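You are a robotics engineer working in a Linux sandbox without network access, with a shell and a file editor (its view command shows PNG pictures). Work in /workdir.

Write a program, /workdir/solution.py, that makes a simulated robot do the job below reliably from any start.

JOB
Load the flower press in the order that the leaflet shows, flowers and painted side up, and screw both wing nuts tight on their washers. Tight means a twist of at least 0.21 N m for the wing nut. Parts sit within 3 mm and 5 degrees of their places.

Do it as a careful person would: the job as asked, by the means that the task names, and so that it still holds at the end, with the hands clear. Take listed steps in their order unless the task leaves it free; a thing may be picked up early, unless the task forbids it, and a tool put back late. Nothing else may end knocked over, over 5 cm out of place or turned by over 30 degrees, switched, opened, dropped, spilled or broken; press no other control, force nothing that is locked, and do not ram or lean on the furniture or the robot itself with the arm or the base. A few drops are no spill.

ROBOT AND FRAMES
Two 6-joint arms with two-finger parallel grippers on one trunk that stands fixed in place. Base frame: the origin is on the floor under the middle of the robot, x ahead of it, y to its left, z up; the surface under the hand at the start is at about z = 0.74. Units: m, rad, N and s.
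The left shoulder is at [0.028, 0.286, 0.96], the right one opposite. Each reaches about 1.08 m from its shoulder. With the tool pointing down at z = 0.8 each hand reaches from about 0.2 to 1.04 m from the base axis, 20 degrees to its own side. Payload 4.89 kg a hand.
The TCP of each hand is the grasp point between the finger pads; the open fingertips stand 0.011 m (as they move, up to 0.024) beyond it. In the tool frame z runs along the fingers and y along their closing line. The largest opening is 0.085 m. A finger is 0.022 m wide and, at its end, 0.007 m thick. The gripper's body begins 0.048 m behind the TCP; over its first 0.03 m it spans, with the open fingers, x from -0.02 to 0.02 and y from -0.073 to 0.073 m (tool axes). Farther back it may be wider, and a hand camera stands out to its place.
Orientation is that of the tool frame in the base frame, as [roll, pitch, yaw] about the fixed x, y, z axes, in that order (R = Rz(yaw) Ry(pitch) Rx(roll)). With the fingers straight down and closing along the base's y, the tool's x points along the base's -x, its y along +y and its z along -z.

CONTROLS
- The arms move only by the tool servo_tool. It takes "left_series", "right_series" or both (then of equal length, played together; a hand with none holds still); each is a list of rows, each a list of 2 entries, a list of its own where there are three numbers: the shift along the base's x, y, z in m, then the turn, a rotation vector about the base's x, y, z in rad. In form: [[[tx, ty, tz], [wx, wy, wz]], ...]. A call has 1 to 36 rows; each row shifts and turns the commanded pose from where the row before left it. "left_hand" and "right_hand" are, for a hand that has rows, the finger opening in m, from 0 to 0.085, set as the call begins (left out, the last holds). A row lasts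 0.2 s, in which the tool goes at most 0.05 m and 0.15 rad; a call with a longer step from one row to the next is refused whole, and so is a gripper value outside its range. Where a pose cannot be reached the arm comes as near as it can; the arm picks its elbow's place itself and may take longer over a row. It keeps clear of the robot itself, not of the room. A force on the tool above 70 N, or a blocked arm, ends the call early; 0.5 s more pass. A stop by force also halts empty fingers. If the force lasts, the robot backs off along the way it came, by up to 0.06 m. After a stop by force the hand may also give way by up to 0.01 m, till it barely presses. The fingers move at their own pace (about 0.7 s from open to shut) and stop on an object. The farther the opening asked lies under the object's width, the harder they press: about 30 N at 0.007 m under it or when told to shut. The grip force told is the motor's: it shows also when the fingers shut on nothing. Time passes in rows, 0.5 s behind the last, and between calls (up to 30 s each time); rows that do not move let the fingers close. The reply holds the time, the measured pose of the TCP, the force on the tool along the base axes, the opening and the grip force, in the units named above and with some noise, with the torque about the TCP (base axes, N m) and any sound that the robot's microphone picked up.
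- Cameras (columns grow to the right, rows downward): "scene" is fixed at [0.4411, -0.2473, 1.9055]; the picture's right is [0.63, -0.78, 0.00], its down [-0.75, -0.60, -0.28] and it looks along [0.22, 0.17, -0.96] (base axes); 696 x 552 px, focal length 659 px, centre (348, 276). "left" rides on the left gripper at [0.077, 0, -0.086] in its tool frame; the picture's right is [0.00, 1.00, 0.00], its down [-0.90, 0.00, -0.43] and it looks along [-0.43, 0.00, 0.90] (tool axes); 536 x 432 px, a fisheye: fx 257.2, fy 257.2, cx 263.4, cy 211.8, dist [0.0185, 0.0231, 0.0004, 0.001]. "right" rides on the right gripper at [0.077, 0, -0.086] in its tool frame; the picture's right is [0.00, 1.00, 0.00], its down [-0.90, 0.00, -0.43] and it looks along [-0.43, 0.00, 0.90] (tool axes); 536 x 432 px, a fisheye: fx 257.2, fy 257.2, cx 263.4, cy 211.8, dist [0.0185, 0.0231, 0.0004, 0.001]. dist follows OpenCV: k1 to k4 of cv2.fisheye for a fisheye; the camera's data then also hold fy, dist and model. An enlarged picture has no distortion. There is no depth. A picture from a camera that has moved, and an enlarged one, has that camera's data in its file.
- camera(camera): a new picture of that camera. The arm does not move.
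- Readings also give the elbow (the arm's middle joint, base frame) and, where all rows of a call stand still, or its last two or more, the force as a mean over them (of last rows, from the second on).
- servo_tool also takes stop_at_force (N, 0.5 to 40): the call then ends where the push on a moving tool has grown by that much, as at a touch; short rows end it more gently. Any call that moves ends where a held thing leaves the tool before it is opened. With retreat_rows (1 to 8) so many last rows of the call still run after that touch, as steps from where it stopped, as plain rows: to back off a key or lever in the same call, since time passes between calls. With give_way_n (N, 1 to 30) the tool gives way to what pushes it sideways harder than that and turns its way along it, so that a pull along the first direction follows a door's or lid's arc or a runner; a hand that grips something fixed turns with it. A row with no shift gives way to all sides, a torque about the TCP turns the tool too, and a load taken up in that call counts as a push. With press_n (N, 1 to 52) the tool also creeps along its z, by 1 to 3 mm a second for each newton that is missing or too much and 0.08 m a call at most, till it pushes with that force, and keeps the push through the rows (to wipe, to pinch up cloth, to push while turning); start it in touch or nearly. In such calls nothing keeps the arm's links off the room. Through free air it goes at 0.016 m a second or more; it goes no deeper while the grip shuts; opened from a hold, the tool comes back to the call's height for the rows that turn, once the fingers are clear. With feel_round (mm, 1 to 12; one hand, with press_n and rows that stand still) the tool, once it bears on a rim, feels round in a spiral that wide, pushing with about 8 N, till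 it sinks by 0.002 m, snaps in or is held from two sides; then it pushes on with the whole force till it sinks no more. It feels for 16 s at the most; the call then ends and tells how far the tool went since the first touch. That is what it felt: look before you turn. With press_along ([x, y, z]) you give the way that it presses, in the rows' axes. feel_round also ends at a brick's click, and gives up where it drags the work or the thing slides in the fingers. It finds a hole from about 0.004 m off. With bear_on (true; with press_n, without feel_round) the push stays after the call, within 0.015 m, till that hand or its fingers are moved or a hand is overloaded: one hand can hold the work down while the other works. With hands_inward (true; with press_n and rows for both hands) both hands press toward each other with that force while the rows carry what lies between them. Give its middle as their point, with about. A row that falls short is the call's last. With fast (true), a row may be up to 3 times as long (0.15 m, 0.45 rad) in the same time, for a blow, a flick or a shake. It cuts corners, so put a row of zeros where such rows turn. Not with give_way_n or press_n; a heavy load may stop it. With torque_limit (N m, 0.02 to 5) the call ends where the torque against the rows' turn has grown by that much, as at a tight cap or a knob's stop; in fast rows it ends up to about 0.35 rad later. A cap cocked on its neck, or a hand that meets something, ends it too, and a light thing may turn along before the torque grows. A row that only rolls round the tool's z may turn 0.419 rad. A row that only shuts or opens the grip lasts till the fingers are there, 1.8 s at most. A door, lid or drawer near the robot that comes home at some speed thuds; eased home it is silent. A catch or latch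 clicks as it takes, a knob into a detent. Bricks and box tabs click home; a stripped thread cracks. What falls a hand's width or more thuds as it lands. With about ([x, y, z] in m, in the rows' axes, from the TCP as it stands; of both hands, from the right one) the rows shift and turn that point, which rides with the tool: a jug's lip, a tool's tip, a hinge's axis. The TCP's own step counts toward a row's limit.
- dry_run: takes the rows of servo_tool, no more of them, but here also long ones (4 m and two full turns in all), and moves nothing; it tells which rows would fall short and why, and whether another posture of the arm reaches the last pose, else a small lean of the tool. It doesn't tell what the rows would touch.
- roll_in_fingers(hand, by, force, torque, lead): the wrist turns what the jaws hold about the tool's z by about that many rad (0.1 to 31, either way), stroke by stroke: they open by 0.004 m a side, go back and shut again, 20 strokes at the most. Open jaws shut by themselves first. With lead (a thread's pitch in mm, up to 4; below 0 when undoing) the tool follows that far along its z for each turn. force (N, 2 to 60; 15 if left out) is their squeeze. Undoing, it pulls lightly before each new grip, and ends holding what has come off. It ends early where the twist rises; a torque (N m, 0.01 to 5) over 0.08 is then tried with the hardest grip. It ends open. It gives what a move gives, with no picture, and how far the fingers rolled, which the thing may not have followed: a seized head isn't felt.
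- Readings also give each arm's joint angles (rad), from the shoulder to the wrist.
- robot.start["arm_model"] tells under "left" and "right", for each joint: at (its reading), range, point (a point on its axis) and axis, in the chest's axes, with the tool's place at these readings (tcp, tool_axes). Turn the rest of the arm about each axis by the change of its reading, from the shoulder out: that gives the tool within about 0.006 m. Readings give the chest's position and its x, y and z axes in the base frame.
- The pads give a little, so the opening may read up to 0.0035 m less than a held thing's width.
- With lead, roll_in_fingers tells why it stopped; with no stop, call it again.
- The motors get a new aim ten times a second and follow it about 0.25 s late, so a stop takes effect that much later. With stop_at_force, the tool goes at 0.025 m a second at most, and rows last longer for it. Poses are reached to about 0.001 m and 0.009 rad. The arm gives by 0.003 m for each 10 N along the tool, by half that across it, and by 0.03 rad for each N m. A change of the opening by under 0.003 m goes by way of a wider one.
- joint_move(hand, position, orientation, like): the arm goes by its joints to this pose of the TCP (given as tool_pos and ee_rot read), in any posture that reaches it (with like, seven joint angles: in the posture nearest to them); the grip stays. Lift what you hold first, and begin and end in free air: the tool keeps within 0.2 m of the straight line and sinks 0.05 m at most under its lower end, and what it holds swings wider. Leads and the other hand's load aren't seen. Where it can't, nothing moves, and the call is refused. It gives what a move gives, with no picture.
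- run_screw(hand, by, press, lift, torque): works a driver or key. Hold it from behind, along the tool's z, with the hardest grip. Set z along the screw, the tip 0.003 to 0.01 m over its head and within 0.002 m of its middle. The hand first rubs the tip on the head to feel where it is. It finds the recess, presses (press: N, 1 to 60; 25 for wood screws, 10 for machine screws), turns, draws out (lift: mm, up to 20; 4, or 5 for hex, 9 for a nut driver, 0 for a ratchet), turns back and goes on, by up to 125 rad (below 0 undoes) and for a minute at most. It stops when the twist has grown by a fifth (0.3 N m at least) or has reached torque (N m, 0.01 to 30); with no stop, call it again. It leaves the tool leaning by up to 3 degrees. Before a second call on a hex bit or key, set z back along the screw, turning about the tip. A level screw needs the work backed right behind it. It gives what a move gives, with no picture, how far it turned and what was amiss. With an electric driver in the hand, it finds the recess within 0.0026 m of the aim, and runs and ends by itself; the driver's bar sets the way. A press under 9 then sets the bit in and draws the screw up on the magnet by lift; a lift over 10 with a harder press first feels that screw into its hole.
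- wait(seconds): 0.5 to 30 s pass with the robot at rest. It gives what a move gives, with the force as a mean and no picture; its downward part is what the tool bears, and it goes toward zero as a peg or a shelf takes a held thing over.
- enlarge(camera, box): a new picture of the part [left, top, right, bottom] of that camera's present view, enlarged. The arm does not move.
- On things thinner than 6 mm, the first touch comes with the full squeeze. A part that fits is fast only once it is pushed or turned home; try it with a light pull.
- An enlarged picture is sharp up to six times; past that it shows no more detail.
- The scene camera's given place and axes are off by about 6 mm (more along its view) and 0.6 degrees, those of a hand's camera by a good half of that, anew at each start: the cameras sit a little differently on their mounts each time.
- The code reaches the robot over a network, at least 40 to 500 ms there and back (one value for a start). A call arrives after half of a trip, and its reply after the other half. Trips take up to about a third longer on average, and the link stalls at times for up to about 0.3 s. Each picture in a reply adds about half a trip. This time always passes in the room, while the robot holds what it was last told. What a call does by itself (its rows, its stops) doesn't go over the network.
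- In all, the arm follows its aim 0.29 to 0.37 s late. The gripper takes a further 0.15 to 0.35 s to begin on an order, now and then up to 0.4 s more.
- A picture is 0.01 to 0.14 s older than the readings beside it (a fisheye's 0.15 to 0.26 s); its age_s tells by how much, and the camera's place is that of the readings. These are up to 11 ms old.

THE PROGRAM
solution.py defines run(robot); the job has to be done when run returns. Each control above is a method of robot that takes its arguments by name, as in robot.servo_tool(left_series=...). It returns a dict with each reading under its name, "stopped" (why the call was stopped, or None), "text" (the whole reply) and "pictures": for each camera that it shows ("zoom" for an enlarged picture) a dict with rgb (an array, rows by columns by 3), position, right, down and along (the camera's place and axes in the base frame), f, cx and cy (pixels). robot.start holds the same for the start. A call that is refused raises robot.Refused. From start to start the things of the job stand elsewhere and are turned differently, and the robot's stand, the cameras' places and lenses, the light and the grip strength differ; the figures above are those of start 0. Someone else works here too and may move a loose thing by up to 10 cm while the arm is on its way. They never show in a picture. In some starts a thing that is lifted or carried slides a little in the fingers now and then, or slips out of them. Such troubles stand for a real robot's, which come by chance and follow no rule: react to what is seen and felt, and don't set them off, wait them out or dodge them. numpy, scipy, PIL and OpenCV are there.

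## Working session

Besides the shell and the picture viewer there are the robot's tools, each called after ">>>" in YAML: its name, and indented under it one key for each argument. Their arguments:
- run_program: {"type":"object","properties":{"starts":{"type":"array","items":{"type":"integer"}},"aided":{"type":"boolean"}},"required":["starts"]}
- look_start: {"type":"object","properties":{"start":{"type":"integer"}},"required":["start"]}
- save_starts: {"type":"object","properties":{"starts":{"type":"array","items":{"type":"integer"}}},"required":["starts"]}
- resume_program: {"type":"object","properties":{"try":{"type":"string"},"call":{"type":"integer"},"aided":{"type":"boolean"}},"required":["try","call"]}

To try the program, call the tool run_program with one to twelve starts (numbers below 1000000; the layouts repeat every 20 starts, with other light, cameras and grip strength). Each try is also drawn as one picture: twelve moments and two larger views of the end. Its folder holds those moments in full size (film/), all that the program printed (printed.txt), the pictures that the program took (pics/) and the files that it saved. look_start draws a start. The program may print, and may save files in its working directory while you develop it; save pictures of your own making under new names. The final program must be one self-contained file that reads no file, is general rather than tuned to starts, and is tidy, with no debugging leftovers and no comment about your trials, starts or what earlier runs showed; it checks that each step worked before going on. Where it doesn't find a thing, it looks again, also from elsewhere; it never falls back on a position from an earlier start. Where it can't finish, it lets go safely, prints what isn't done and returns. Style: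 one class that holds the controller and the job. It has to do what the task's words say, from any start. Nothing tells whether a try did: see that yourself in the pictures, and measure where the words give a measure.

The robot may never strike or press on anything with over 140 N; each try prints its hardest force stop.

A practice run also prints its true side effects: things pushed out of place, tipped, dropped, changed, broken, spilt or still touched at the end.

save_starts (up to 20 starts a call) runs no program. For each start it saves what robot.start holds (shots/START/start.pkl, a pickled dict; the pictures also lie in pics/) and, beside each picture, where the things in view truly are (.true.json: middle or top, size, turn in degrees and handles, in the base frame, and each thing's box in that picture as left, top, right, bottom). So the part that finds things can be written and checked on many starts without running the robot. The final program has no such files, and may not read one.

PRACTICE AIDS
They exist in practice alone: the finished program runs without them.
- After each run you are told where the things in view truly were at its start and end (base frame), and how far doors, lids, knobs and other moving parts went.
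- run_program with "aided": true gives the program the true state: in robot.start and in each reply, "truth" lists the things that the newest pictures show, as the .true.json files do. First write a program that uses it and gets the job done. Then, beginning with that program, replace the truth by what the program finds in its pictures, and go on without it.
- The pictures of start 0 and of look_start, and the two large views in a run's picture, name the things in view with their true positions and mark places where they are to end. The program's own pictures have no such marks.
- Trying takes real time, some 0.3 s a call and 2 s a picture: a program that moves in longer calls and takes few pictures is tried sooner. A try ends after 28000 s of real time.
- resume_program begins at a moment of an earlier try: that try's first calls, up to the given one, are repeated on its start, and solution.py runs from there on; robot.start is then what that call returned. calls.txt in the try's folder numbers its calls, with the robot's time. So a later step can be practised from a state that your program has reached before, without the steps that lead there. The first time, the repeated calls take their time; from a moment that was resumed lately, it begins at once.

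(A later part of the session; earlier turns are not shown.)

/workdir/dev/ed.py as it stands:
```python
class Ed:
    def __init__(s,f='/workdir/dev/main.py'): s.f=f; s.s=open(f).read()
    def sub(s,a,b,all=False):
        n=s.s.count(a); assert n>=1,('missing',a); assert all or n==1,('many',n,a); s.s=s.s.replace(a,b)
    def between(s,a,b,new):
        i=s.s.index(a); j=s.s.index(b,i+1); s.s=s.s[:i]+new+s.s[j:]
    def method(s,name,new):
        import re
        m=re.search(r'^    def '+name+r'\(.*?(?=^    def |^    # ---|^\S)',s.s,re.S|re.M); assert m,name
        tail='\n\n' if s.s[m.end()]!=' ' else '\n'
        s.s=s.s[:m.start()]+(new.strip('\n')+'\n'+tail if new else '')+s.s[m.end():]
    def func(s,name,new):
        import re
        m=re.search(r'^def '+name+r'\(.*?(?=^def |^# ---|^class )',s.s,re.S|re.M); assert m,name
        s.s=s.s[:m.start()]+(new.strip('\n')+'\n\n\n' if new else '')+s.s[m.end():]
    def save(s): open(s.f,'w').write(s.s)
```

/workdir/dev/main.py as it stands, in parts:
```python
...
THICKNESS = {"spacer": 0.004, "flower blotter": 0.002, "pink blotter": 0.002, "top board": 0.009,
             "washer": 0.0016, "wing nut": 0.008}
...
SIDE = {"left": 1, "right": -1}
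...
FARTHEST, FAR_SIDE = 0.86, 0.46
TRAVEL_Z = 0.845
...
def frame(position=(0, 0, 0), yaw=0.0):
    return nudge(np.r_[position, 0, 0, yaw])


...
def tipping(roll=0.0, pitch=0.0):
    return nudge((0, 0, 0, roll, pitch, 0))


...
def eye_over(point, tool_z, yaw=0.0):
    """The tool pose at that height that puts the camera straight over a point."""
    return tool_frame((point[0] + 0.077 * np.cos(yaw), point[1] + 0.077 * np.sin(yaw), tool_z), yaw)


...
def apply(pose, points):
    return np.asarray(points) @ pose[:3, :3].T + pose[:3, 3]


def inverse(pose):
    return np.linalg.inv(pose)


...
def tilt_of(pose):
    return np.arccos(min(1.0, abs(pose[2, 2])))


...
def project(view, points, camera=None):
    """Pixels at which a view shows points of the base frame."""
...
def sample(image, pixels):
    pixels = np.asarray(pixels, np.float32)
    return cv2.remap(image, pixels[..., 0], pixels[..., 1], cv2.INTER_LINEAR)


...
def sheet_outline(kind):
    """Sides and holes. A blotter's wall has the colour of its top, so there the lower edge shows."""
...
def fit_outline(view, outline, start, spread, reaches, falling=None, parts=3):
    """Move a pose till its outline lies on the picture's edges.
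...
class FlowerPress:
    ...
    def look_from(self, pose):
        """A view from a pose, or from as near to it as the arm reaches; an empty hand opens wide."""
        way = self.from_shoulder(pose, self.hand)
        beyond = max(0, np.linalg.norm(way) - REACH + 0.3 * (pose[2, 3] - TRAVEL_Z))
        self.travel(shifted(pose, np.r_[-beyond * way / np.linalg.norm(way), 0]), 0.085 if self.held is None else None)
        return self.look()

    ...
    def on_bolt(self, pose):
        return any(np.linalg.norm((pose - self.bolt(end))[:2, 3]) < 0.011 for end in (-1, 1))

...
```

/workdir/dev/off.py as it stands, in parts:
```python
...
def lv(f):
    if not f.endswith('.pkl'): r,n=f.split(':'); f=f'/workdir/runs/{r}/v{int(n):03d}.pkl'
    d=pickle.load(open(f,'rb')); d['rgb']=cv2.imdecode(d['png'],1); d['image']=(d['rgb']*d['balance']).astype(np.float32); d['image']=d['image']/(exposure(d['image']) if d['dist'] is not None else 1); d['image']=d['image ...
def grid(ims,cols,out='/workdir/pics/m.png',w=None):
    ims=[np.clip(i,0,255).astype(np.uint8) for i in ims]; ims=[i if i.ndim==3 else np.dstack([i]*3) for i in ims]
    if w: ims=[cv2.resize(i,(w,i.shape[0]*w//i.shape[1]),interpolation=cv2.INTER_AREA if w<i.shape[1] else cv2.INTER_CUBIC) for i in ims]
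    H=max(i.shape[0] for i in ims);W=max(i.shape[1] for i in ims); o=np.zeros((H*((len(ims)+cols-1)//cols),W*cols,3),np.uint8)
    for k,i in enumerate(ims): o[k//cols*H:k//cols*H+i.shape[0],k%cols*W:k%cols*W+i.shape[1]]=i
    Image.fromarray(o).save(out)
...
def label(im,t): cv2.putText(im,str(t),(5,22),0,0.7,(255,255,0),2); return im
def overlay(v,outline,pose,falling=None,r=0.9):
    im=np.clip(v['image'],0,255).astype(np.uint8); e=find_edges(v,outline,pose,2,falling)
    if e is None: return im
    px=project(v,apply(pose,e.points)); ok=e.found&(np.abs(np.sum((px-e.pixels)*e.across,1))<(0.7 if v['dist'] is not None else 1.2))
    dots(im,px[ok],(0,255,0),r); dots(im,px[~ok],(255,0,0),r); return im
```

```bash
cd /workdir/dev; cat t22.py; cat t24.py; grep -h "wing nut \[" ../runs/021_start{60,70}/log.txt | cut -c1-200
```

```text
from off import *
from multiprocessing import Pool
cv2.setNumThreads(1)
rows=pickle.load(open('index.pkl','rb'))
def job(v):
    j=FlowerPress.__new__(FlowerPress); j.base=v['base']; j.stack=v['stack']; j.out=[]; j.note=lambda *w:j.out.append(w); return j
def survey(f):
    v=lv(f); j=job(v); cam=v['camera'][:3,3]; out=[]
    for kind in ('washer','wing nut'):
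        near=np.array([cam[0]+0.03,cam[1],LOOSE_Z])
        T=[np.array(t['centre']) for t in v['truth'] if t['name']==kind]
        T=[p for p in T if not j.on_bolt(frame(p)) and in_sight(v,p[None],12)[0] and np.linalg.norm(p-near)<0.28]
        if not T: continue
        j.spot(v,kind,near,0.36); F=j.out[-1][1]
        false=[c for p,_,c in F if all(np.linalg.norm((p-q)[:2])>0.02 for q in T)]
        for q in T:
            s=max([c for p,_,c in F if np.linalg.norm((p-q)[:2])<0.02]+[0]); out.append((kind,s,sum(x>s for x in false),max(false+[0]),len(false),f[-22:],q.tolist()))
    return out
if __name__=='__main__':
    R=sum(Pool(2).map(survey,pickle.load(open('small.pkl','rb'))),[])
    for kind in ('washer','wing nut'):
        r=[x for x in R if x[0]==kind]; s=np.array([x[1:5] for x in r]); print(kind,len(r),'score pct',np.percentile(s[:,0],[0,5,25,50]).round(2),'rank',np.bincount(s[:,1].astype(int)),'false',np.percentile(s[:,2],[50,90,100]).round(2),'nfalse',s[:,3].mean())
        for x in sorted(r)[:7]: print('  ',x)
from t22 import *
import time
def close(pair):
    f,g=pair; v=lv(f); z=lv(g); j=job(z); j.look_closely=lambda *a:z
    cam=z['camera']; out=[]
    ray=cam[:3,:3]@np.r_[(np.array([268,268])-z['centre'])/z['focal'],1]
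    T=[t for t in v['truth'] if t['name'] in('washer','wing nut')]
    if not T: return out
    ang=[np.linalg.norm(np.cross(np.array(t['centre'])-cam[:3,3],ray/np.linalg.norm(ray))) for t in T]
    for t,a in zip(T,ang):
        if a>0.006: continue
        p=np.array(t['centre']); kind=t['name']; t0=time.time()
        if j.on_bolt(frame(p)):
            end=1 if np.linalg.norm(j.bolt(1)[:2,3]-p[:2])<0.02 else -1
            if kind=='washer' and any(u['name']=='wing nut' and b<0.006 for u,b in zip(T,ang)): continue
            j.inspect=lambda x:v; r=j.on_end(kind,end); w='bolt'; sc=0
        else:
            near=p+(0.004,-0.003,0); near[2]=LOOSE_Z if p[2]<0.78 else 0.793
            F=j.spot(v,kind,near,0.03); sc=j.out[-1][1][0][2] if F else 0; r=j.fit_small(v,kind,F[0]) if F else None; w='loose'
        sup=j.out[-1][-1] if j.out[-1][0]=='small' else 0
        err=(r[:3,3]-p)*1000 if r is not None else np.zeros(3)
        dy=(np.degrees(yaw_of(r))-t['yaw']+90)%180-90 if r is not None and kind!='washer' else 0
        out.append((kind,w,r is not None,sup,sc,np.round(err,1).tolist(),round(dy,1),t['tilt'],g[-22:],round(time.time()-t0,2)))
    return out
if __name__=='__main__':
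    P=[(a[0],b[0]) for a,b in zip(rows,rows[1:]) if 'fit_small' in b[1] and not b[2] and ('/016' in a[0] or '/020' in a[0])]
    R=sum(Pool(2).map(close,P),[])
    for kind in ('washer','wing nut'):
      for w in ('loose','bolt'):
        r=[x for x in R if x[:2]==(kind,w)]; ok=[x for x in r if x[2]]
        print(kind,w,len(r),len(ok),'support',np.percentile([x[3] for x in r],[0,5,50]),'score',np.percentile([x[4] for x in r],[0,5,50]),'err',np.percentile([x[5] for x in ok],[0,50,100],axis=0).tolist(),'yaw',np.percentile([x[6] for x in ok],[0,100]),'t',np.mean([x[-1] for x in r]).round(2))
        for x in sorted(r,key=lambda x:x[3])[:3]: print('   ',x)
[36 58s v17] wing nut [([0.738, 0.45, 0.753], 0.0, 1.21), ([0.735, 0.178, 0.753], 0.0, 0.98), ([0.7, 0.181, 0.753], 0.0, 0.79)]
[38 63s v18] wing nut [([0.741, 0.454, 0.753], 0.0, 1.46)]
[39 63s v19] small wing nut [0.741  0.4543 0.7475] 1.291 support 0.91
[55 86s v24] RESULT wing nut [0.748, 0.401, 0.749] -111.0 0
[58 93s v25] wing nut [([0.764, -0.561, 0.753], 0.0, 1.25), ([0.713, -0.454, 0.753], 0.0, 1.02), ([0.679, -0.452, 0.753], 0.0, 0.79)]
[60 97s v26] wing nut [([0.768, -0.567, 0.753], 0.0, 1.44)]
[61 97s v27] small wing nut [ 0.768  -0.5671  0.748 ] 0.442 support 0.94
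[82 128s v32] RESULT wing nut [0.751, -0.441, 0.773] -153.0 0
[36 58s v17] wing nut [([0.471, -0.005, 0.753], 0.0, 1.19), ([0.598, 0.207, 0.753], 0.0, 1.03), ([0.563, 0.203, 0.753], 0.0, 0.8)]
[38 62s v18] wing nut [([0.469, -0.011, 0.753], 0.0, 1.25)]
[39 62s v19] small wing nut [ 0.469  -0.0113  0.7483] 0.869 support 0.9
[55 85s v24] RESULT wing nut [0.5, -0.003, 0.749] -174.0 0
[58 92s v25] wing nut [([0.61, -0.548, 0.753], 0.0, 1.11), ([0.566, -0.45, 0.753], 0.0, 1.02), ([0.531, -0.45, 0.753], 0.0, 0.76)]
[60 96s v26] wing nut [([0.61, -0.554, 0.753], 0.0, 1.5)]
[61 96s v27] small wing nut [ 0.6093 -0.554   0.7481] 1.414 support 0.94
[76 123s v32] RESULT wing nut [0.596, -0.406, 0.759] 65.0 35
```

```bash
cd /workdir/dev; cat > e9.py <<'EOF'
from ed import Ed
e=Ed()
e.sub("FARTHEST, FAR_SIDE = 0.86, 0.46\n","FARTHEST = 0.86\n")
e.sub("        self.fumbles = 0\n\n    def note","        self.fumbles = 0\n        self.right_edge = 0.0\n\n    def note")
e.sub('''    def servo(self, rows''','''    def wall_lean(self, pose):
        """The lean that keeps the forearm off the wall, where the tool goes farther to the right than the sheets lay."""
        return tipping(-np.clip(5 * (self.right_edge - pose[1, 3]), 0, 0.45))

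    def servo(self, rows''')
e.sub('''            found = ((pose, score) for pose, score in found if not self.on_bolt(pose))
''','''            found = ((pose, score) for pose, score in found if not self.on_bolt(pose)
                     and pose[1, 3] > self.right_edge - (0.2 if score > 0.8 else 0.05))
''')
e.sub('''            heading = -1.5 * np.sign(y) if abs(y) > FAR_SIDE else 1.5 * SIDE[self.hand] * (x > 0.6)
            view = self.look_from(eye_over((x, y), TRAVEL_Z, heading))
''','''            heading = 1.5 if y < self.right_edge + 0.09 else 1.5 * SIDE[self.hand] * (x > 0.6)
            pose, eye = eye_over((x, y), TRAVEL_Z, heading), frame((x, y, TRAVEL_Z + 0.086))
            view = self.look_from(eye @ self.wall_lean(pose) @ inverse(eye) @ pose)
''')
e.sub('''        slant = np.clip(5 * (abs(nut[1, 3]) - FAR_SIDE), 0, 0.45)
        lean, rise, opening = tipping(slant * np.sign(nut[1, 3])), 0.0015 + 0.005 * slant, 0.008 + 0.007 * slant
''','''        lean = self.wall_lean(nut)
        slant = tilt_of(lean)
        rise, opening = 0.0015 + 0.005 * slant, 0.008 + 0.007 * slant
''')
e.sub('''        most = min(0.6''','''        self.right_edge = min(self.right_edge, sheet[1, 3])
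        most = min(0.6''')
e.save()
EOF
python3 e9.py; awk '/^\[7[2-9] |^\[[89][0-9] |^\[1[0-9][0-9] /' ../runs/016_start22/log.txt | cut -c1-210 | head -90
```

```text
[72 114s v26] base [ 0.6052 -0.0985  0.756 ] 0.2234 support 0.99 3
[72 114s v26] placed [0.1 0.2 0.7 4.2 8.7 6.2] support 0.9 colour 0.76
[72 114s v26] STEP layer 3 (pink blotter)
[74 118s v27] pink blotter [([0.686, 0.314], -0.16, 0.89)]
[76 121s v28] pink blotter [([0.686, 0.314], -0.16, 0.91)]
[76 121s v28] sheet [0.6869 0.3131 0.7636] -0.137 tilt 0.011 support 0.95
[78 124s v28] settled 1 [-0.1 -0.4  0.8  1.3 -2.2  0.7]
[79 126s v28] take short 0.0013 along 0 lean 0.0
[80 128s v28] grip 0.0536 27.5 [0.6, -0.5, -0.2] [-0.25  0.    8.87]
[81 130s v28] DROP pink blotter 4 18 [0.6879, 0.3134, 0.8044]
[82 131s v28] SETBACK the part has slipped out of the fingers
[86 138s v29] base [ 0.6049 -0.0986  0.756 ] 0.2223 support 0.99 3
[86 138s v29] placed [ 0.1  0.2 -1.1 -1.9  8.   7.1] support 0.88 colour 0.01
[88 142s v30] pink blotter [([0.682, 0.288], -0.16, 0.9)]
[90 144s v31] pink blotter [([0.684, 0.29], -0.16, 0.86)]
[90 144s v31] sheet [0.6835 0.2875 0.7589] -0.136 tilt 0.378 support 0.98
[91 147s v31] settled 0 [-0.6  0.3 -0.2  1.1 -5.2  0.1]
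[92 148s v31] stopped: stopped in row 3 (left hand): the force on the tool changed by as much as was asked; the c [0.6833, 0.2822, 0.7852]
[92 148s v31] take short 0.0243 along 0 lean 0.17
[95 152s v31] settled 1 [ 0.2  0.4  0.6  1.8  1.8 -0.9]
[96 154s v31] stopped: stopped in row 6 (left hand): the force on the tool changed by as much as was asked; the c [0.6824, 0.2889, 0.7808]
[96 154s v31] take short 0.0243 along 0 lean 0.0
[99 159s v31] settled 1 [-0.4  0.5  0.4  1.6 -0.2  0.1]
[100 161s v31] stopped: stopped in row 6 (left hand): the force on the tool changed by as much as was asked; the c [0.6061, 0.298, 0.7805]
[100 161s v31] take short 0.0244 along -0.079 lean 0.0
[103 166s v31] settled 1 [-0.2 -0.9 -0.6  1.6 -0.2  0.1]
[104 168s v31] stopped: stopped in row 7 (left hand): the force on the tool changed by as much as was asked; the c [0.7609, 0.2768, 0.7808]
[104 168s v31] take short 0.0239 along 0.079 lean 0.0
[107 172s v31] settled 1 [ 0.3 -0.7 -0.1  0.7  1.9  0.1]
[109 175s v31] pushed -1 0.0002 [ 0.0208 -0.0011  0.    ] [-0.2, -0.6, 0.3]
[113 179s v32] pink blotter [([0.666, 0.283], -0.1, 0.89)]
[115 181s v33] pink blotter [([0.666, 0.285], -0.1, 0.89)]
[115 181s v33] sheet [0.6646 0.283  0.7573] -0.128 tilt 0.308 support 1.0
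[116 184s v33] settled 0 [-0.2  0.8 -1.1  1.8 -0.2  0.9]
[117 185s v33] stopped: stopped in row 2 (left hand): the force on the tool changed by as much as was asked; the c [0.6642, 0.2773, 0.7858]
[117 185s v33] take short 0.0247 along 0 lean 0.17
[121 190s v33] settled 2 [ 0.7  0.  -1.2 -2.8  6.4 -0.1]
[122 192s v33] stopped: stopped in row 5 (left hand): the force on the tool changed by as much as was asked; the c [0.6644, 0.283, 0.7809]
[122 192s v33] take short 0.0242 along 0 lean 0.0
[125 196s v33] settled 1 [-0.8  0.2  0.8  1.6 -0.2 -1.1]
[126 199s v33] stopped: stopped in row 10 (left hand): the force on the tool changed by as much as was asked; the  [0.5859, 0.2945, 0.7669]
[126 199s v33] take short 0.0104 along -0.079 lean 0.0
[127 201s v33] grip 0.0477 6.1 [-1.1, -0.3, 10.8] [-79.53   0.     9.63]
[128 203s v33] stopped: stopped in row 5 (left hand): the held thing left the tool; the commanded pose is now the  [0.5867, 0.2954, 0.7762]
[128 203s v33] SETBACK the part has slipped out of the fingers
[132 210s v34] base [ 0.6053 -0.0988  0.756 ] 0.2221 support 0.99 3
[132 210s v34] placed [ 0.1  0.2 -1.2  2.1  8.6  6.6] support 0.88 colour 0.01
[134 214s v35] pink blotter [([0.672, 0.285], -0.05, 0.91)]
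[136 217s v36] pink blotter [([0.674, 0.285], -0.05, 0.91)]
[136 217s v36] sheet [0.6737 0.2837 0.7596] -0.036 tilt 0.275 support 0.98
[138 220s v36] settled 1 [-0.4  0.3 -0.5  0.8 -0.   2.2]
[139 221s v36] stopped: stopped in row 2 (left hand): the force on the tool changed by as much as was asked; the c [0.674, 0.2788, 0.7865]
[139 221s v36] take short 0.0222 along 0 lean 0.17
[142 225s v36] settled 1 [ 0.1  0.   0.5  0.7  2.  -1.8]
[143 227s v36] stopped: stopped in row 6 (left hand): the force on the tool changed by as much as was asked; the c [0.6729, 0.2831, 0.7807]
[143 227s v36] take short 0.0208 along 0 lean 0.0
[146 232s v36] settled 1 [-0.5  0.4 -0.7 -0.3  4.  -1.8]
[147 233s v36] stopped: stopped in row 6 (left hand): the force on the tool changed by as much as was asked; the c [0.5959, 0.2873, 0.7807]
[147 233s v36] take short 0.0231 along -0.079 lean 0.0
[150 238s v36] settled 1 [-0.4  0.3  0.5 -1.7 -1.9 -1.8]
[151 240s v36] stopped: stopped in row 6 (left hand): the force on the tool changed by as much as was asked; the c [0.7522, 0.2809, 0.7806]
[151 240s v36] take short 0.0184 along 0.079 lean 0.0
[154 244s v36] settled 1 [-0.3  0.6 -0.2 -0.8 -5.   5.2]
[156 247s v36] stopped: stopped in row 3 (left hand): the force on the tool changed by as much as was asked; the c [0.7685, 0.2979, 0.7886]
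[156 247s v36] pushed -1 0.0009 [0.0031 0.0013 0.0002] [-0.2, -1.0, 0.0]
[160 251s v37] pink blotter [([0.672, 0.284], -0.05, 0.9)]
[160 251s v37] sheet [0.6705 0.2835 0.7589] -0.034 tilt 0.263 support 0.97
[163 256s v37] settled 2 [-0.4  0.8 -0.4  1.8 -2.1 -1.6]
[164 257s v37] stopped: stopped in row 3 (left hand): the force on the tool changed by as much as was asked; the c [0.6706, 0.2782, 0.7856]
[164 257s v37] take short 0.0216 along 0 lean 0.17
[169 263s v37] settled 3 [ 0.9  0.1  0.1  1.7  2.9 -2.6]
[170 265s v37] stopped: stopped in row 6 (left hand): the force on the tool changed by as much as was asked; the c [0.6701, 0.2824, 0.7806]
[170 265s v37] take short 0.0211 along 0 lean 0.0
[175 272s v37] settled 3 [ 0.4  0.3 -1.  -5.6  0.2 -4.6]
[176 273s v37] stopped: stopped in row 5 (left hand): the force on the tool changed by as much as was asked; the c [0.5922, 0.2862, 0.7808]
[176 273s v37] take short 0.0235 along -0.079 lean 0.0
[179 278s v37] settled 1 [ 0.4 -0.4  0.3  1.7  3.9  6.4]
[180 280s v37] stopped: stopped in row 6 (left hand): the force on the tool changed by as much as was asked; the c [0.7496, 0.2802, 0.7808]
[180 280s v37] take short 0.019 along 0.079 lean 0.0
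[184 285s v37] settled 2 [-0.3 -0.1  0.6 -0.8 -6.   2.4]
[186 289s v37] pushed -1 0.0016 [ 0.0216 -0.0004 -0.0004] [0.0, -0.3, -1.2]
[190 293s v38] pink blotter [([0.653, 0.283], -0.05, 0.91)]
[192 294s v39] pink blotter [([0.653, 0.283], -0.05, 0.93)]
[192 294s v39] sheet [0.6509 0.2829 0.7574] -0.054 tilt 0.26 support 1.0
[193 297s v39] settled 0 [ 1.7  0.5 -2.   3.9  1.8  4.3]
[194 298s v39] stopped: stopped in row 2 (left hand): the force on the tool changed by as much as was asked; the c [0.6494, 0.2778, 0.7854]
[194 298s v39] take short 0.0228 along 0 lean 0.17
[197 302s v39] settled 1 [ 0.5  0.2  0.4 -1.6  0.1 -5.7]
[198 304s v39] stopped: stopped in row 5 (left hand): the force on the tool changed by as much as was asked; the c [0.6508, 0.2828, 0.7807]
[198 304s v39] take short 0.0226 along 0 lean 0.0
```

```bash
cd /workdir/dev; python3 - <<'EOF'
from off import *
ims=[label(lv(f'016_start22:{n}')['image'].copy().clip(0,255).astype(np.uint8),n) for n in (28,31,33,36)]
grid(ims,2,w=760)
v=lv('016_start22:31')
for t in v['truth']: print({k:t[k] for k in t if k not in ('box',)})
EOF
```

```text
{'name': 'flower press base', 'centre': [0.605, -0.099, 0.77], 'size': [0.19, 0.09, 0.061], 'yaw': -167.0, 'tilt': 0, 'foot_top_z': [0.74, 0.801]}
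{'name': 'corrugated spacer', 'centre': [0.654, 0.082, 0.764], 'size': [0.168, 0.054, 0.004], 'yaw': -8.0, 'tilt': 0, 'foot_top_z': [0.762, 0.766]}
{'name': 'flower blotter', 'centre': [0.605, -0.099, 0.762], 'size': [0.168, 0.054, 0.002], 'yaw': 13.0, 'tilt': 0, 'foot_top_z': [0.761, 0.763]}
{'name': 'pink blotter', 'centre': [0.674, -0.305, 0.763], 'size': [0.168, 0.054, 0.002], 'yaw': -1.0, 'tilt': 0, 'foot_top_z': [0.762, 0.764]}
{'name': 'corrugated spacer', 'centre': [0.673, -0.383, 0.764], 'size': [0.168, 0.054, 0.004], 'yaw': -1.0, 'tilt': 0, 'foot_top_z': [0.762, 0.766]}
{'name': 'flower blotter', 'centre': [0.671, -0.539, 0.763], 'size': [0.168, 0.054, 0.002], 'yaw': -1.0, 'tilt': 0, 'foot_top_z': [0.762, 0.764]}
{'name': 'pink blotter', 'centre': [0.684, 0.288, 0.758], 'size': [0.168, 0.054, 0.002], 'yaw': -8.0, 'tilt': 21, 'foot_top_z': [0.748, 0.769]}
{'name': 'corrugated spacer', 'centre': [0.606, -0.099, 0.759], 'size': [0.168, 0.054, 0.004], 'yaw': 12.0, 'tilt': 0, 'foot_top_z': [0.757, 0.761]}
{'name': 'press top board', 'centre': [0.672, -0.461, 0.767], 'size': [0.168, 0.054, 0.009], 'yaw': -1.0, 'tilt': 0, 'foot_top_z': [0.762, 0.771]}
{'name': 'washer', 'centre': [0.54, 0.115, 0.762], 'size': [0.018, 0.018, 0.002], 'yaw': -98.0, 'tilt': 0, 'foot_top_z': [0.761, 0.763]}
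{'name': 'wing nut', 'centre': [0.456, -0.016, 0.749], 'size': [0.032, 0.013, 0.018], 'yaw': -22.0, 'tilt': 0, 'foot_top_z': [0.74, 0.757]}
{'name': 'wing nut', 'centre': [0.739, -0.221, 0.749], 'size': [0.032, 0.013, 0.018], 'yaw': -142.0, 'tilt': 0, 'foot_top_z': [0.74, 0.757]}
{'name': 'blotter tray', 'centre': [0.649, 0.201, 0.753], 'size': [0.32, 0.25, 0.026], 'yaw': -98.0, 'tilt': 0, 'foot_top_z': [0.74, 0.766]}
{'name': 'wood letter h', 'centre': [0.613, 0.21, 0.55], 'size': [0.022, 0.025, 0.023], 'yaw': -90.0, 'tilt': 0, 'foot_top_z': [0.538, 0.561]}
{'name': 'spacer tray', 'centre': [0.651, -0.422, 0.753], 'size': [0.32, 0.25, 0.026], 'yaw': -91.0, 'tilt': 0, 'foot_top_z': [0.74, 0.766]}
{'name': 'wood letter i', 'centre': [0.613, 0.14, 0.55], 'size': [0.012, 0.025, 0.023], 'yaw': -90.0, 'tilt': 0, 'foot_top_z': [0.538, 0.561]}
```

View /workdir/pics/m.png

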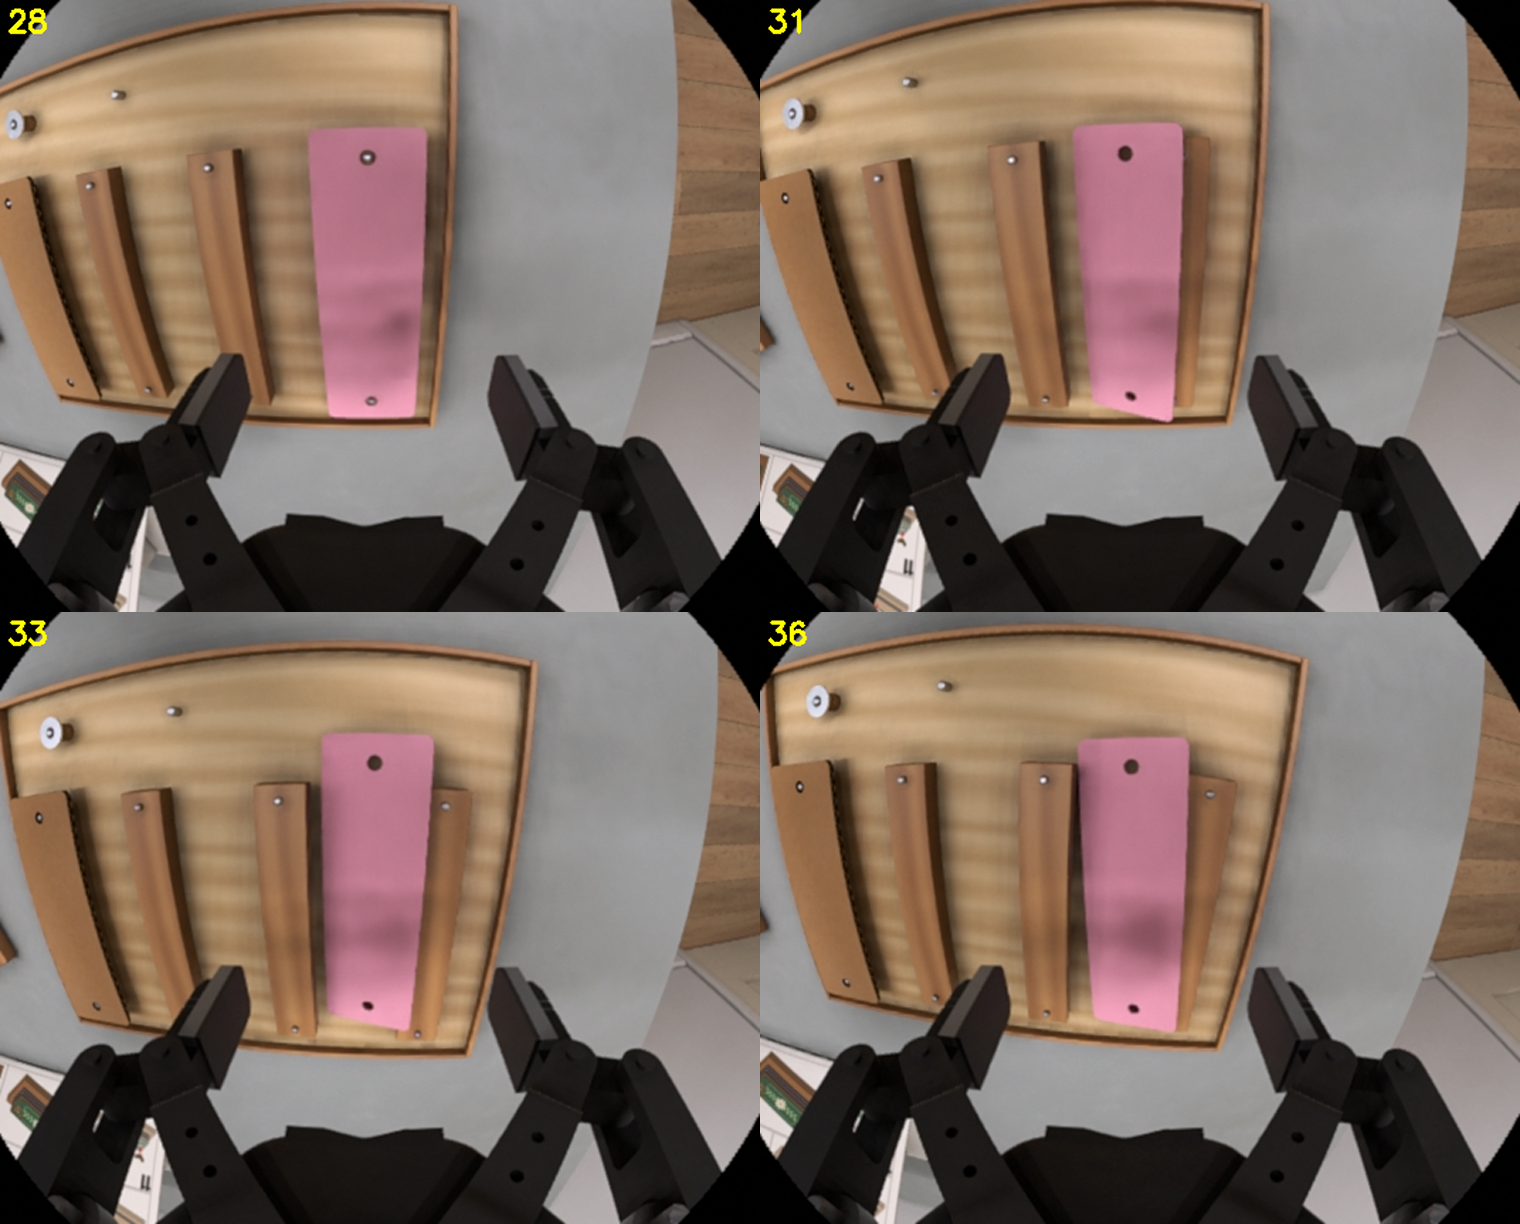

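```bash
cd /workdir/dev; python3 - <<'EOF'
from off import *
v=lv('016_start22:31')
pose=frame((0.6835,0.2875,0.762),-0.136)
ims=[]
for z in (0.762,0.748):
    px=0.0004; xs=np.arange(-0.18,0.11,px); ys=np.arange(-0.20,0.08,px)
    P=np.stack(np.broadcast_arrays(xs[None,:],ys[::-1,None],z-0.762),-1)
    im=sample(v['image'],project(v,apply(pose,P))).clip(0,255).astype(np.uint8)
    for k in range(-18,11):
        x=int((k*0.01+0.18)/px); cv2.line(im,(x,0),(x,8 if k%5 else 700),(0,0,255),1)
    for k in range(-20,8):
        y=int((0.08-k*0.01)/px); cv2.line(im,(0,y),(8 if k%5 else 725,y),(0,0,255),1)
    ims.append(label(im,z))
grid(ims,2)
EOF
```

```text
(no output)
```

View /workdir/pics/m.png

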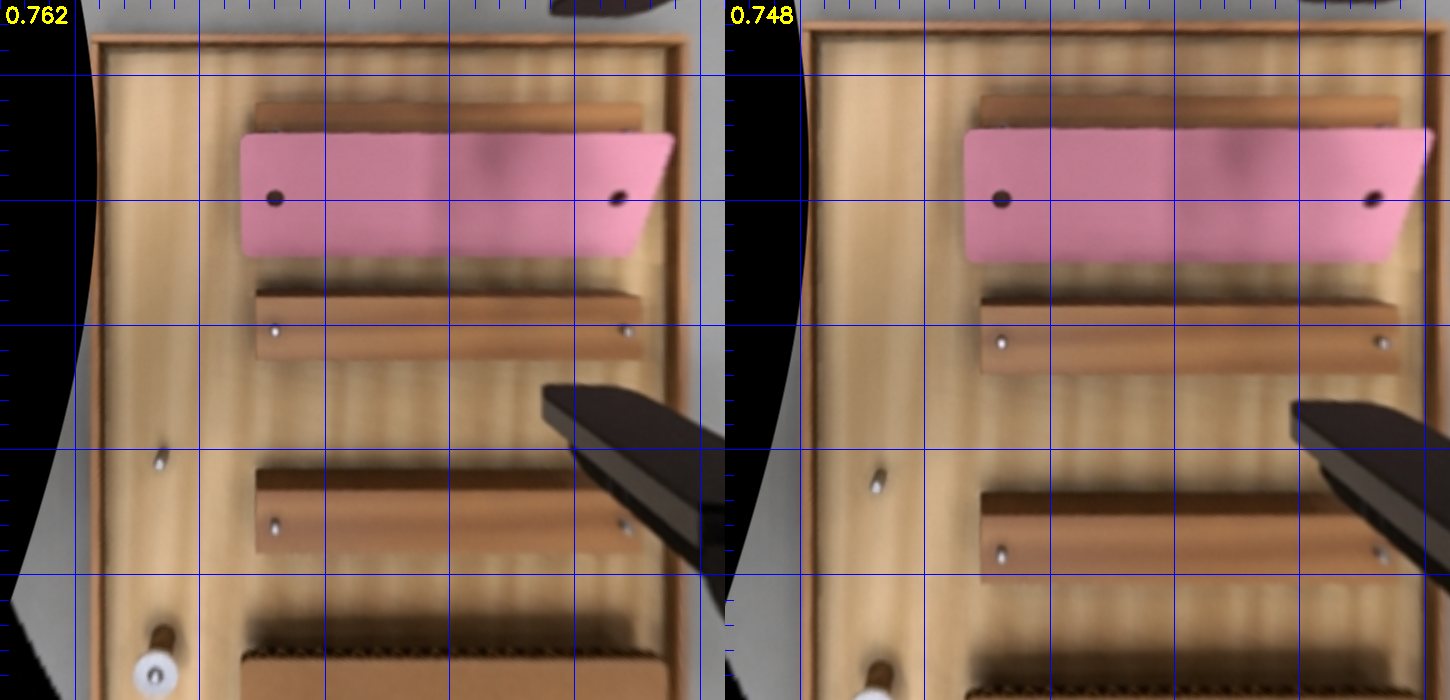

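```bash
cd /workdir/runs; for f in 009* 010* 011* 016* 018* 020*; do awk -v f=$f '/STEP/{st=$5" "$6" "$7" "$8} /slipped|DROP/{if(st ~ /layer/ || st ~ /spacer|blotter|board/){w=1; if($0 ~ /DROP/) d=1; print f, st, substr($0,1,90)}} w&&/ sheet /{print "      ",substr($0,1,100); w=0}' $f/log.txt | head -8; done | cut -c1-170; ls 009_start4 | head -5; ls 016_start22 | grep -v pkl
```

```text
010_start11 layer 4 (spacer)  [100 154s v34] SETBACK the part has slipped out of the fingers
       [113 173s v39] sheet [ 0.6013 -0.573   0.7642] 0.227 tilt 0.005 support 0.97
010_start13 layer 4 (spacer)  [137 209s v49] SETBACK the part has slipped out of the fingers
       [147 224s v53] sheet [0.7144 0.3442 0.7756] -0.035 tilt 0.035 support 0.61
010_start13 layer 4 (spacer)  [152 232s v53] SETBACK the part has slipped out of the fingers
       [162 248s v57] sheet [0.7199 0.0855 0.7562] -0.028 tilt 0.021 support 0.55
010_start13 layer 4 (spacer)  [167 256s v58] SETBACK the part has slipped out of the fingers
       [177 273s v62] sheet [0.7199 0.0874 0.7557] -0.028 tilt 0.02 support 0.53
010_start13 layer 4 (spacer)  [183 282s v63] SETBACK the part has slipped out of the fingers
       [193 298s v67] sheet [0.7277 0.3479 0.7616] -0.026 tilt 0.038 support 0.61
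011_start12 layer 8 (top board) [173 253s v55] SETBACK the part has slipped out of the fingers
       [181 263s v58] sheet [ 0.7826 -0.269   0.7644] 0.26 tilt 0.286 support 0.94
011_start4 layer 3 (pink blotter) [78 138s v28] SETBACK the part has slipped out of the fingers
       [86 151s v31] sheet [0.679  0.2833 0.7573] -0.121 tilt 0.322 support 0.95
016_start21 layer 1 (spacer)  [43 68s v18] DROP spacer 4 16 [0.6024, 0.2817, 0.8048]
016_start21 layer 1 (spacer)  [44 70s v18] SETBACK the part has slipped out of the fingers
       [52 81s v21] sheet [0.6062 0.2608 0.7635] 0.302 tilt 0.401 support 0.85
016_start21 layer 2 (flower blotter) [108 178s v28] DROP flower blotter 8 14 [0.6265, 0.1051, 0.8416]
016_start21 layer 2 (flower blotter) [109 180s v28] SETBACK the part has slipped out of the fingers
       [117 191s v31] sheet [0.6297 0.0561 0.7521] 0.192 tilt 0.251 support 0.95
016_start22 layer 3 (pink blotter) [81 130s v28] DROP pink blotter 4 18 [0.6879, 0.3134, 0.8044]
016_start22 layer 3 (pink blotter) [82 131s v28] SETBACK the part has slipped out of the fingers
       [90 144s v31] sheet [0.6835 0.2875 0.7589] -0.136 tilt 0.378 support 0.98
016_start22 layer 3 (pink blotter) [128 203s v33] SETBACK the part has slipped out of the fingers
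       [136 217s v36] sheet [0.6737 0.2837 0.7596] -0.036 tilt 0.275 support 0.98
016_start22 layer 3 (pink blotter) [204 314s v39] SETBACK the part has slipped out of the fingers
       [212 328s v42] sheet [0.6502 0.2843 0.7589] 0.007 tilt 0.257 support 1.0
016_start22 layer 3 (pink blotter) [224 348s v42] SETBACK the part has slipped out of the fingers
016_start25 layer 1 (spacer)  [43 83s v18] DROP spacer 8 16 [0.6202, 0.2053, 0.826]
016_start25 layer 1 (spacer)  [44 85s v18] SETBACK the part has slipped out of the fingers
       [52 100s v21] sheet [0.6193 0.1892 0.7752] -0.065 tilt 0.058 support 0.53
016_start25 layer 3 (pink blotter) [124 242s v43] DROP pink blotter 2 12 [0.6542, -0.2455, 0.7804]
016_start25 layer 3 (pink blotter) [125 243s v43] SETBACK the part has slipped out of the fingers
       [133 258s v46] sheet [ 0.6542 -0.2462  0.7638] -0.17 tilt 0.003 support 0.94
016_start27 layer 8 (top board) [199 292s v59] DROP top board 12 18 [0.6534, -0.1245, 0.8248]
016_start27 layer 8 (top board) [200 294s v59] SETBACK the part has slipped out of the fingers
       [208 304s v62] sheet [ 0.6537 -0.0796  0.7487] 0.453 tilt 0.009 support 0.96
calls.txt
ck_0.pkl
ck_124.pkl
ck_14.pkl
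ck_28.pkl
calls.txt
film
film.png
log.txt
pics
printed.txt
solution.py
```

```bash
cd /workdir/dev; awk '/^\[(4[3-9]|[5-9][0-9]|1[0-2][0-9]) /' ../runs/016_start25/log.txt | grep -v "settled\|stopped" | cut -c1-170 | head -40; awk '/^\[(5[0-9]|6[0-9]|11[5-9]|12[0-9]) /' ../runs/016_start21/log.txt | grep -v "settled\|stopped" | cut -c1-170 | head -40; python3 - <<'EOF'
from off import *
ims=[label(lv(f)['image'].copy().clip(0,255).astype(np.uint8),f[4:]) for f in ('016_start25:20','016_start25:21','016_start21:21','016_start21:31')]
grid(ims,2,w=700)
v=lv('016_start25:21')
for t in v['truth']:
    if 'spacer' in t['name']: print(t['name'],t['centre'],t['yaw'],t['tilt'])
EOF
```

```text
[43 83s v18] DROP spacer 8 16 [0.6202, 0.2053, 0.826]
[44 85s v18] SETBACK the part has slipped out of the fingers
[48 92s v19] base [ 0.5746 -0.084   0.756 ] 0.1116 support 0.99 3
[48 92s v19] placed [ -0.   -0.1  -4.7 -11.9  -3.8 -14.7] support 0.21 colour 0.79
[50 97s v20] spacer [([0.625, 0.187], -0.1, 0.63), ([0.581, -0.049], 0.1, 0.42), ([0.651, 0.311], 0.0, 0.33)]
[52 100s v21] spacer [([0.619, 0.189], -0.05, 0.51)]
[52 100s v21] sheet [0.6193 0.1892 0.7752] -0.065 tilt 0.058 support 0.53
[54 105s v22] spacer [([0.573, -0.065], 0.1, 0.37)]
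[56 108s v23] spacer [([0.575, -0.097], 0.1, 0.42), ([0.565, -0.053], 0.1, 0.26)]
[58 110s v24] spacer [([0.575, -0.099], 0.1, 0.41)]
[58 110s v24] sheet [ 0.5667 -0.1003  0.7686] 0.128 tilt 0.105 support 0.52
[60 117s v25] spacer [([0.622, 0.188], -0.05, 0.53), ([0.578, -0.044], 0.1, 0.43), ([0.648, 0.318], 0.0, 0.33)]
[62 120s v26] spacer [([0.618, 0.19], -0.05, 0.48)]
[62 120s v26] sheet [0.6193 0.1892 0.775 ] -0.065 tilt 0.047 support 0.51
[64 126s v27] spacer [([0.572, -0.066], 0.1, 0.39)]
[66 128s v28] spacer [([0.574, -0.098], 0.1, 0.42), ([0.564, -0.054], 0.1, 0.26)]
[68 131s v29] spacer [([0.574, -0.1], 0.1, 0.43)]
[68 131s v29] sheet [ 0.5675 -0.0997  0.7711] 0.118 tilt 0.049 support 0.53
[71 140s v30] spacer [([0.64, -0.322], -0.16, 0.56), ([0.584, -0.112], 0.16, 0.42), ([0.588, -0.066], 0.0, 0.29)]
[73 144s v31] spacer [([0.64, -0.322], -0.16, 0.53)]
[73 144s v31] sheet [ 0.6401 -0.322   0.7656] -0.173 tilt 0.01 support 0.98
[77 152s v31] take short 0.0015 along 0 lean 0.0
[78 153s v31] grip 0.0538 19.5 [-0.3, 0.2, 0.1] [0.25 0.   7.1 ]
[80 157s v32] held [ 0.13 -0.76  7.19] [12. -7. -1.] support 0.81
[80 157s v32] base [ 0.5743 -0.0845  0.756 ] 0.1163 support 1.0 1
[84 163s v33] held [ 0.19 -0.55  6.55] [15. -3. -1.] support 0.81
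[84 163s v33] in: short 0.0075
[86 167s v34] held [ 0.14 -0.87  6.84] [18. -8. -4.] support 0.85
[86 167s v34] base [ 0.5742 -0.0846  0.756 ] 0.1168 support 1.0 1
[91 174s v35] held [ 0.23 -0.66  7.33] [22. -8. -4.] support 0.86
[91 174s v35] in: short 0.0
[92 178s v35] down [0.5741, -0.0834, 0.7777] [-0.4, 0.4, 0.4]
[96 185s v36] base [ 0.5738 -0.0838  0.756 ] 0.1202 support 0.99 3
[96 185s v36] placed [ -0.4   0.5  -0.3 -10.6 -10.5   1.3] support 0.78 colour 0.98
[96 185s v36] STEP layer 2 (flower blotter)
[98 190s v37] flower blotter [([0.612, -0.474], -0.16, 0.71), ([0.476, -0.266], 1.41, 0.48), ([0.466, -0.138], -1.31, 0.32)]
[100 193s v38] flower blotter [([0.612, -0.476], -0.16, 0.74)]
[100 193s v38] sheet [ 0.6129 -0.4756  0.7639] -0.173 tilt 0.006 support 0.95
[102 199s v38] take short 0.0021 along 0 lean 0.0
[103 200s v38] grip 0.0537 19.8 [0.4, -0.5, 0.1] [0.36 0.   9.66]
[50 78s v20] spacer [([0.606, 0.265], 0.31, 0.7), ([0.654, 0.139], 0.37, 0.55), ([0.66, 0.333], -1.57, 0.22)]
[52 81s v21] spacer [([0.602, 0.265], 0.31, 0.6)]
[52 81s v21] sheet [0.6062 0.2608 0.7635] 0.302 tilt 0.401 support 0.85
[54 86s v21] take short 0.0159 along 0 lean 0.4
[57 92s v21] take short 0.0219 along 0 lean 0.0
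[61 99s v21] take short 0.0189 along -0.079 lean 0.0
[65 106s v21] take short 0.024 along 0.079 lean 0.0
[115 189s v30] flower blotter [([0.63, 0.059], 0.21, 0.59), ([0.858, 0.017], 0.1, 0.31), ([0.806, -0.047], -1.52, 0.29)]
[117 191s v31] flower blotter [([0.63, 0.057], 0.21, 0.61)]
[117 191s v31] sheet [0.6297 0.0561 0.7521] 0.192 tilt 0.251 support 0.95
[121 198s v31] take short 0.0071 along 0 lean 0.17
[122 200s v31] grip 0.0539 31.9 [-0.2, 3.3, 2.4] [-0.83  0.   12.56]
[124 203s v32] held [-1.18 -0.48 13.17] [-118.   40.    4.] support 0.81
[124 203s v32] base [ 0.621  -0.0955  0.756 ] -0.3177 support 1.0 1
[127 207s v33] held [-0.87 -0.42 13.53] [-108.   39.    4.] support 0.83
[127 207s v33] in: short -0.0007
[128 210s v33] down [0.6209, -0.0919, 0.784] [-0.1, 1.7, 5.4]
corrugated spacer [0.628, 0.186, 0.762] -5.0 23
corrugated spacer [0.641, -0.321, 0.764] -10.0 0
corrugated spacer [0.62, 0.202, 0.76] -3.0 22
spacer tray [0.613, -0.356, 0.753] -100.0 0
```

View /workdir/pics/m.png

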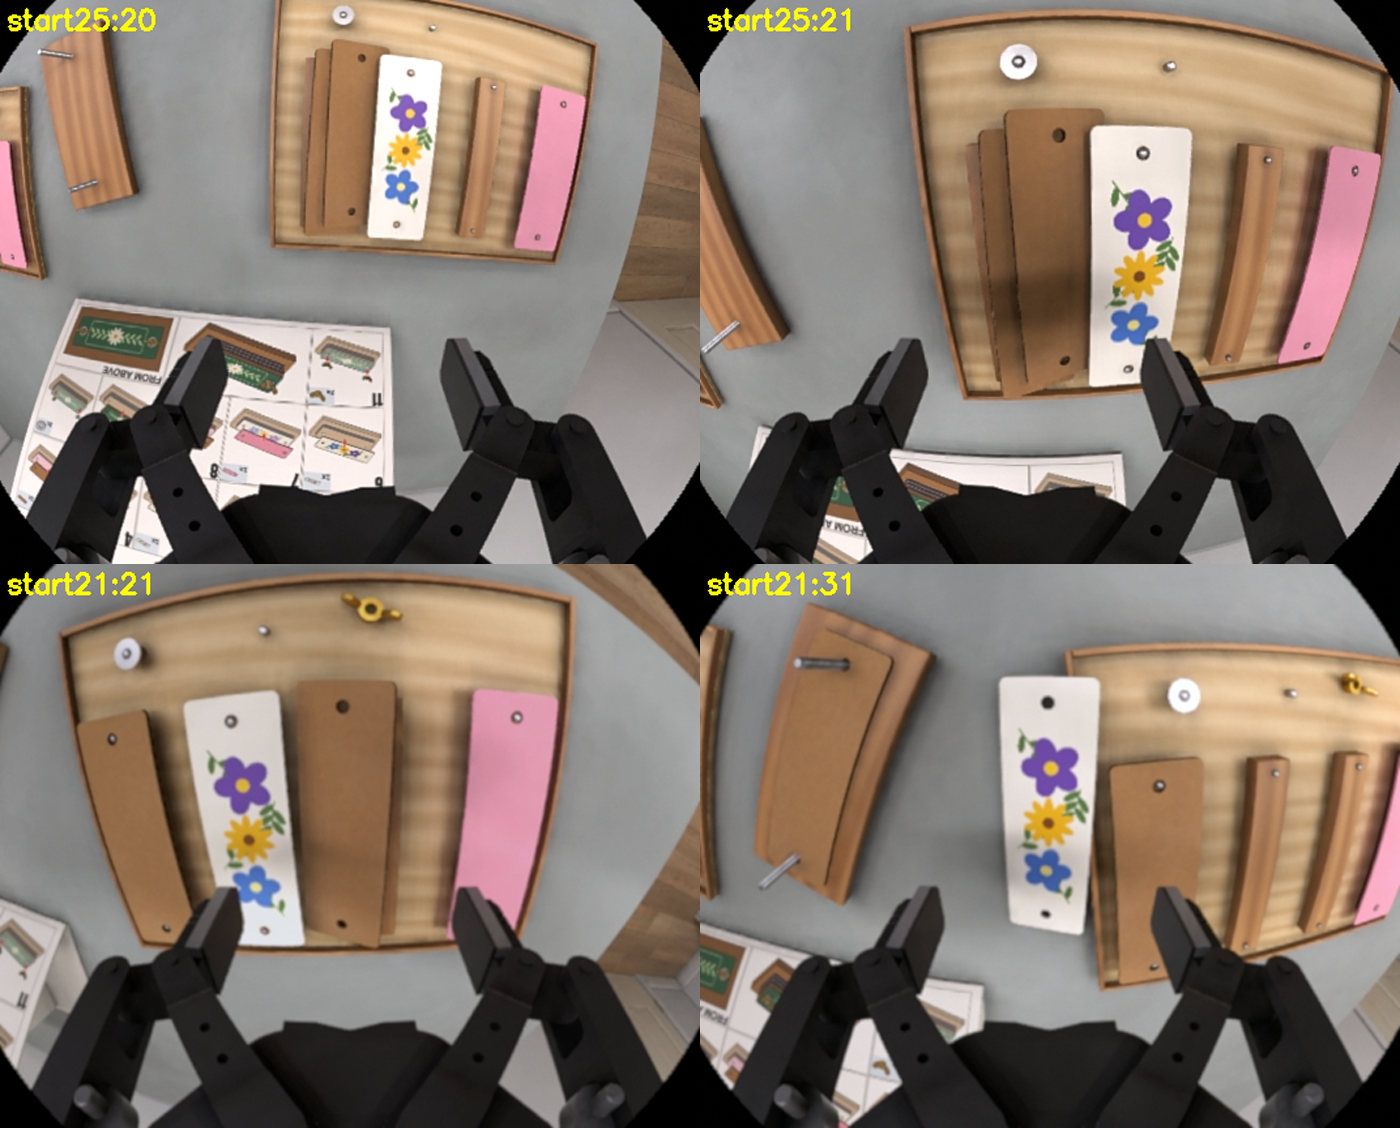

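```bash
cd /workdir/dev; grep -n "STEP layer 4" -A14 ../runs/016_start25/log.txt | cut -c1-150; cat > t29.py <<'EOF'
from off import *
import time
def true_poses(v,word,kind):
    out=[]
    for t in v['truth']:
        if word in t['name']:
            for s in (1,-1):
                out.append(frame(t['centre'],np.radians(t['yaw']))@tipping(s*np.radians(t['tilt']))@frame((0,0,THICKNESS[kind]/2)))
    return out
ims=[]
for f in sys.argv[1:]:
    v=lv(f); res=[]
    for p in true_poses(v,'spacer','spacer'):
        if np.linalg.norm((p-v['tool'])[:2,3])>0.05: continue
        q,s=fit_outline(v,sheet_outline('spacer'),p,[0.004,0.004,0.008,0.06,0.05,0.04],(5,3,2),parts=5)
        print(f,p[:3,3],round(p[2,1],2),'->',q[:3,3],round(q[2,1],2),round(s,2)); res.append((s,q))
    for s,q in sorted(res,key=lambda r:-r[0])[:2]:
        im=overlay(v,sheet_outline('spacer'),q,r=0.6)[40:340,170:370]; ims.append(label(cv2.resize(im,None,fx=2,fy=2,interpolation=cv2.INTER_CUBIC),round(s,2)))
grid(ims,4)
EOF
python3 t29.py 016_start25:21 016_start25:51
```

```text
106:[148 287s v49] STEP layer 4 (spacer)
107-[150 291s v50] spacer [([0.668, -0.236], -0.16, 0.4), ([0.624, -0.486], -0.21, 0.34), ([0.652, -0.326], -0.21, 0.32)]
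108-[152 295s v51] spacer [([0.664, -0.232], -0.16, 0.42)]
109-[152 295s v51] sheet [ 0.6631 -0.2323  0.7623] -0.174 tilt 0.028 support 0.62
110-[155 303s v52] spacer [([0.622, 0.188], -0.05, 0.53), ([0.574, -0.036], 0.21, 0.39), ([0.648, 0.316], 0.0, 0.34)]
111-[157 307s v53] spacer [([0.62, 0.19], -0.05, 0.48)]
112-[157 307s v53] sheet [0.6194 0.1889 0.7755] -0.066 tilt 0.052 support 0.52
113-[160 316s v54] spacer [([0.632, -0.464], -0.21, 0.31), ([0.674, -0.236], -0.16, 0.29), ([0.72, -0.302], 1.41, 0.27)]
114-[163 324s v55] spacer [([0.628, 0.188], -0.05, 0.63), ([0.584, -0.038], 0.0, 0.41), ([0.63, 0.312], 0.0, 0.29)]
115-[165 328s v56] spacer [([0.62, 0.188], -0.1, 0.49)]
116-[165 328s v56] sheet [0.6198 0.1891 0.7756] -0.067 tilt 0.056 support 0.54
117-[167 333s v57] spacer [([0.566, -0.048], -0.1, 0.19)]
118-[170 341s v58] spacer [([0.664, -0.234], -0.16, 0.42), ([0.646, -0.32], -0.16, 0.36), ([0.59, -0.476], -0.16, 0.32)]
119-[172 345s v59] spacer [([0.664, -0.232], -0.16, 0.44)]
120-[172 345s v59] sheet [ 0.6621 -0.2324  0.7577] -0.163 tilt 0.092 support 0.54
016_start25:21 [0.6279 0.1852 0.7638] 0.39 -> [0.6272 0.1864 0.7624] 0.1 0.41
016_start25:21 [0.6281 0.1868 0.7638] -0.39 -> [0.6278 0.1868 0.7641] -0.13 0.33
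016_start25:21 [0.62   0.2013 0.7619] 0.37 -> [0.6199 0.2023 0.7631] 0.18 0.54
016_start25:21 [0.62   0.2027 0.7619] -0.37 -> [0.6199 0.202  0.7615] -0.39 0.79
```

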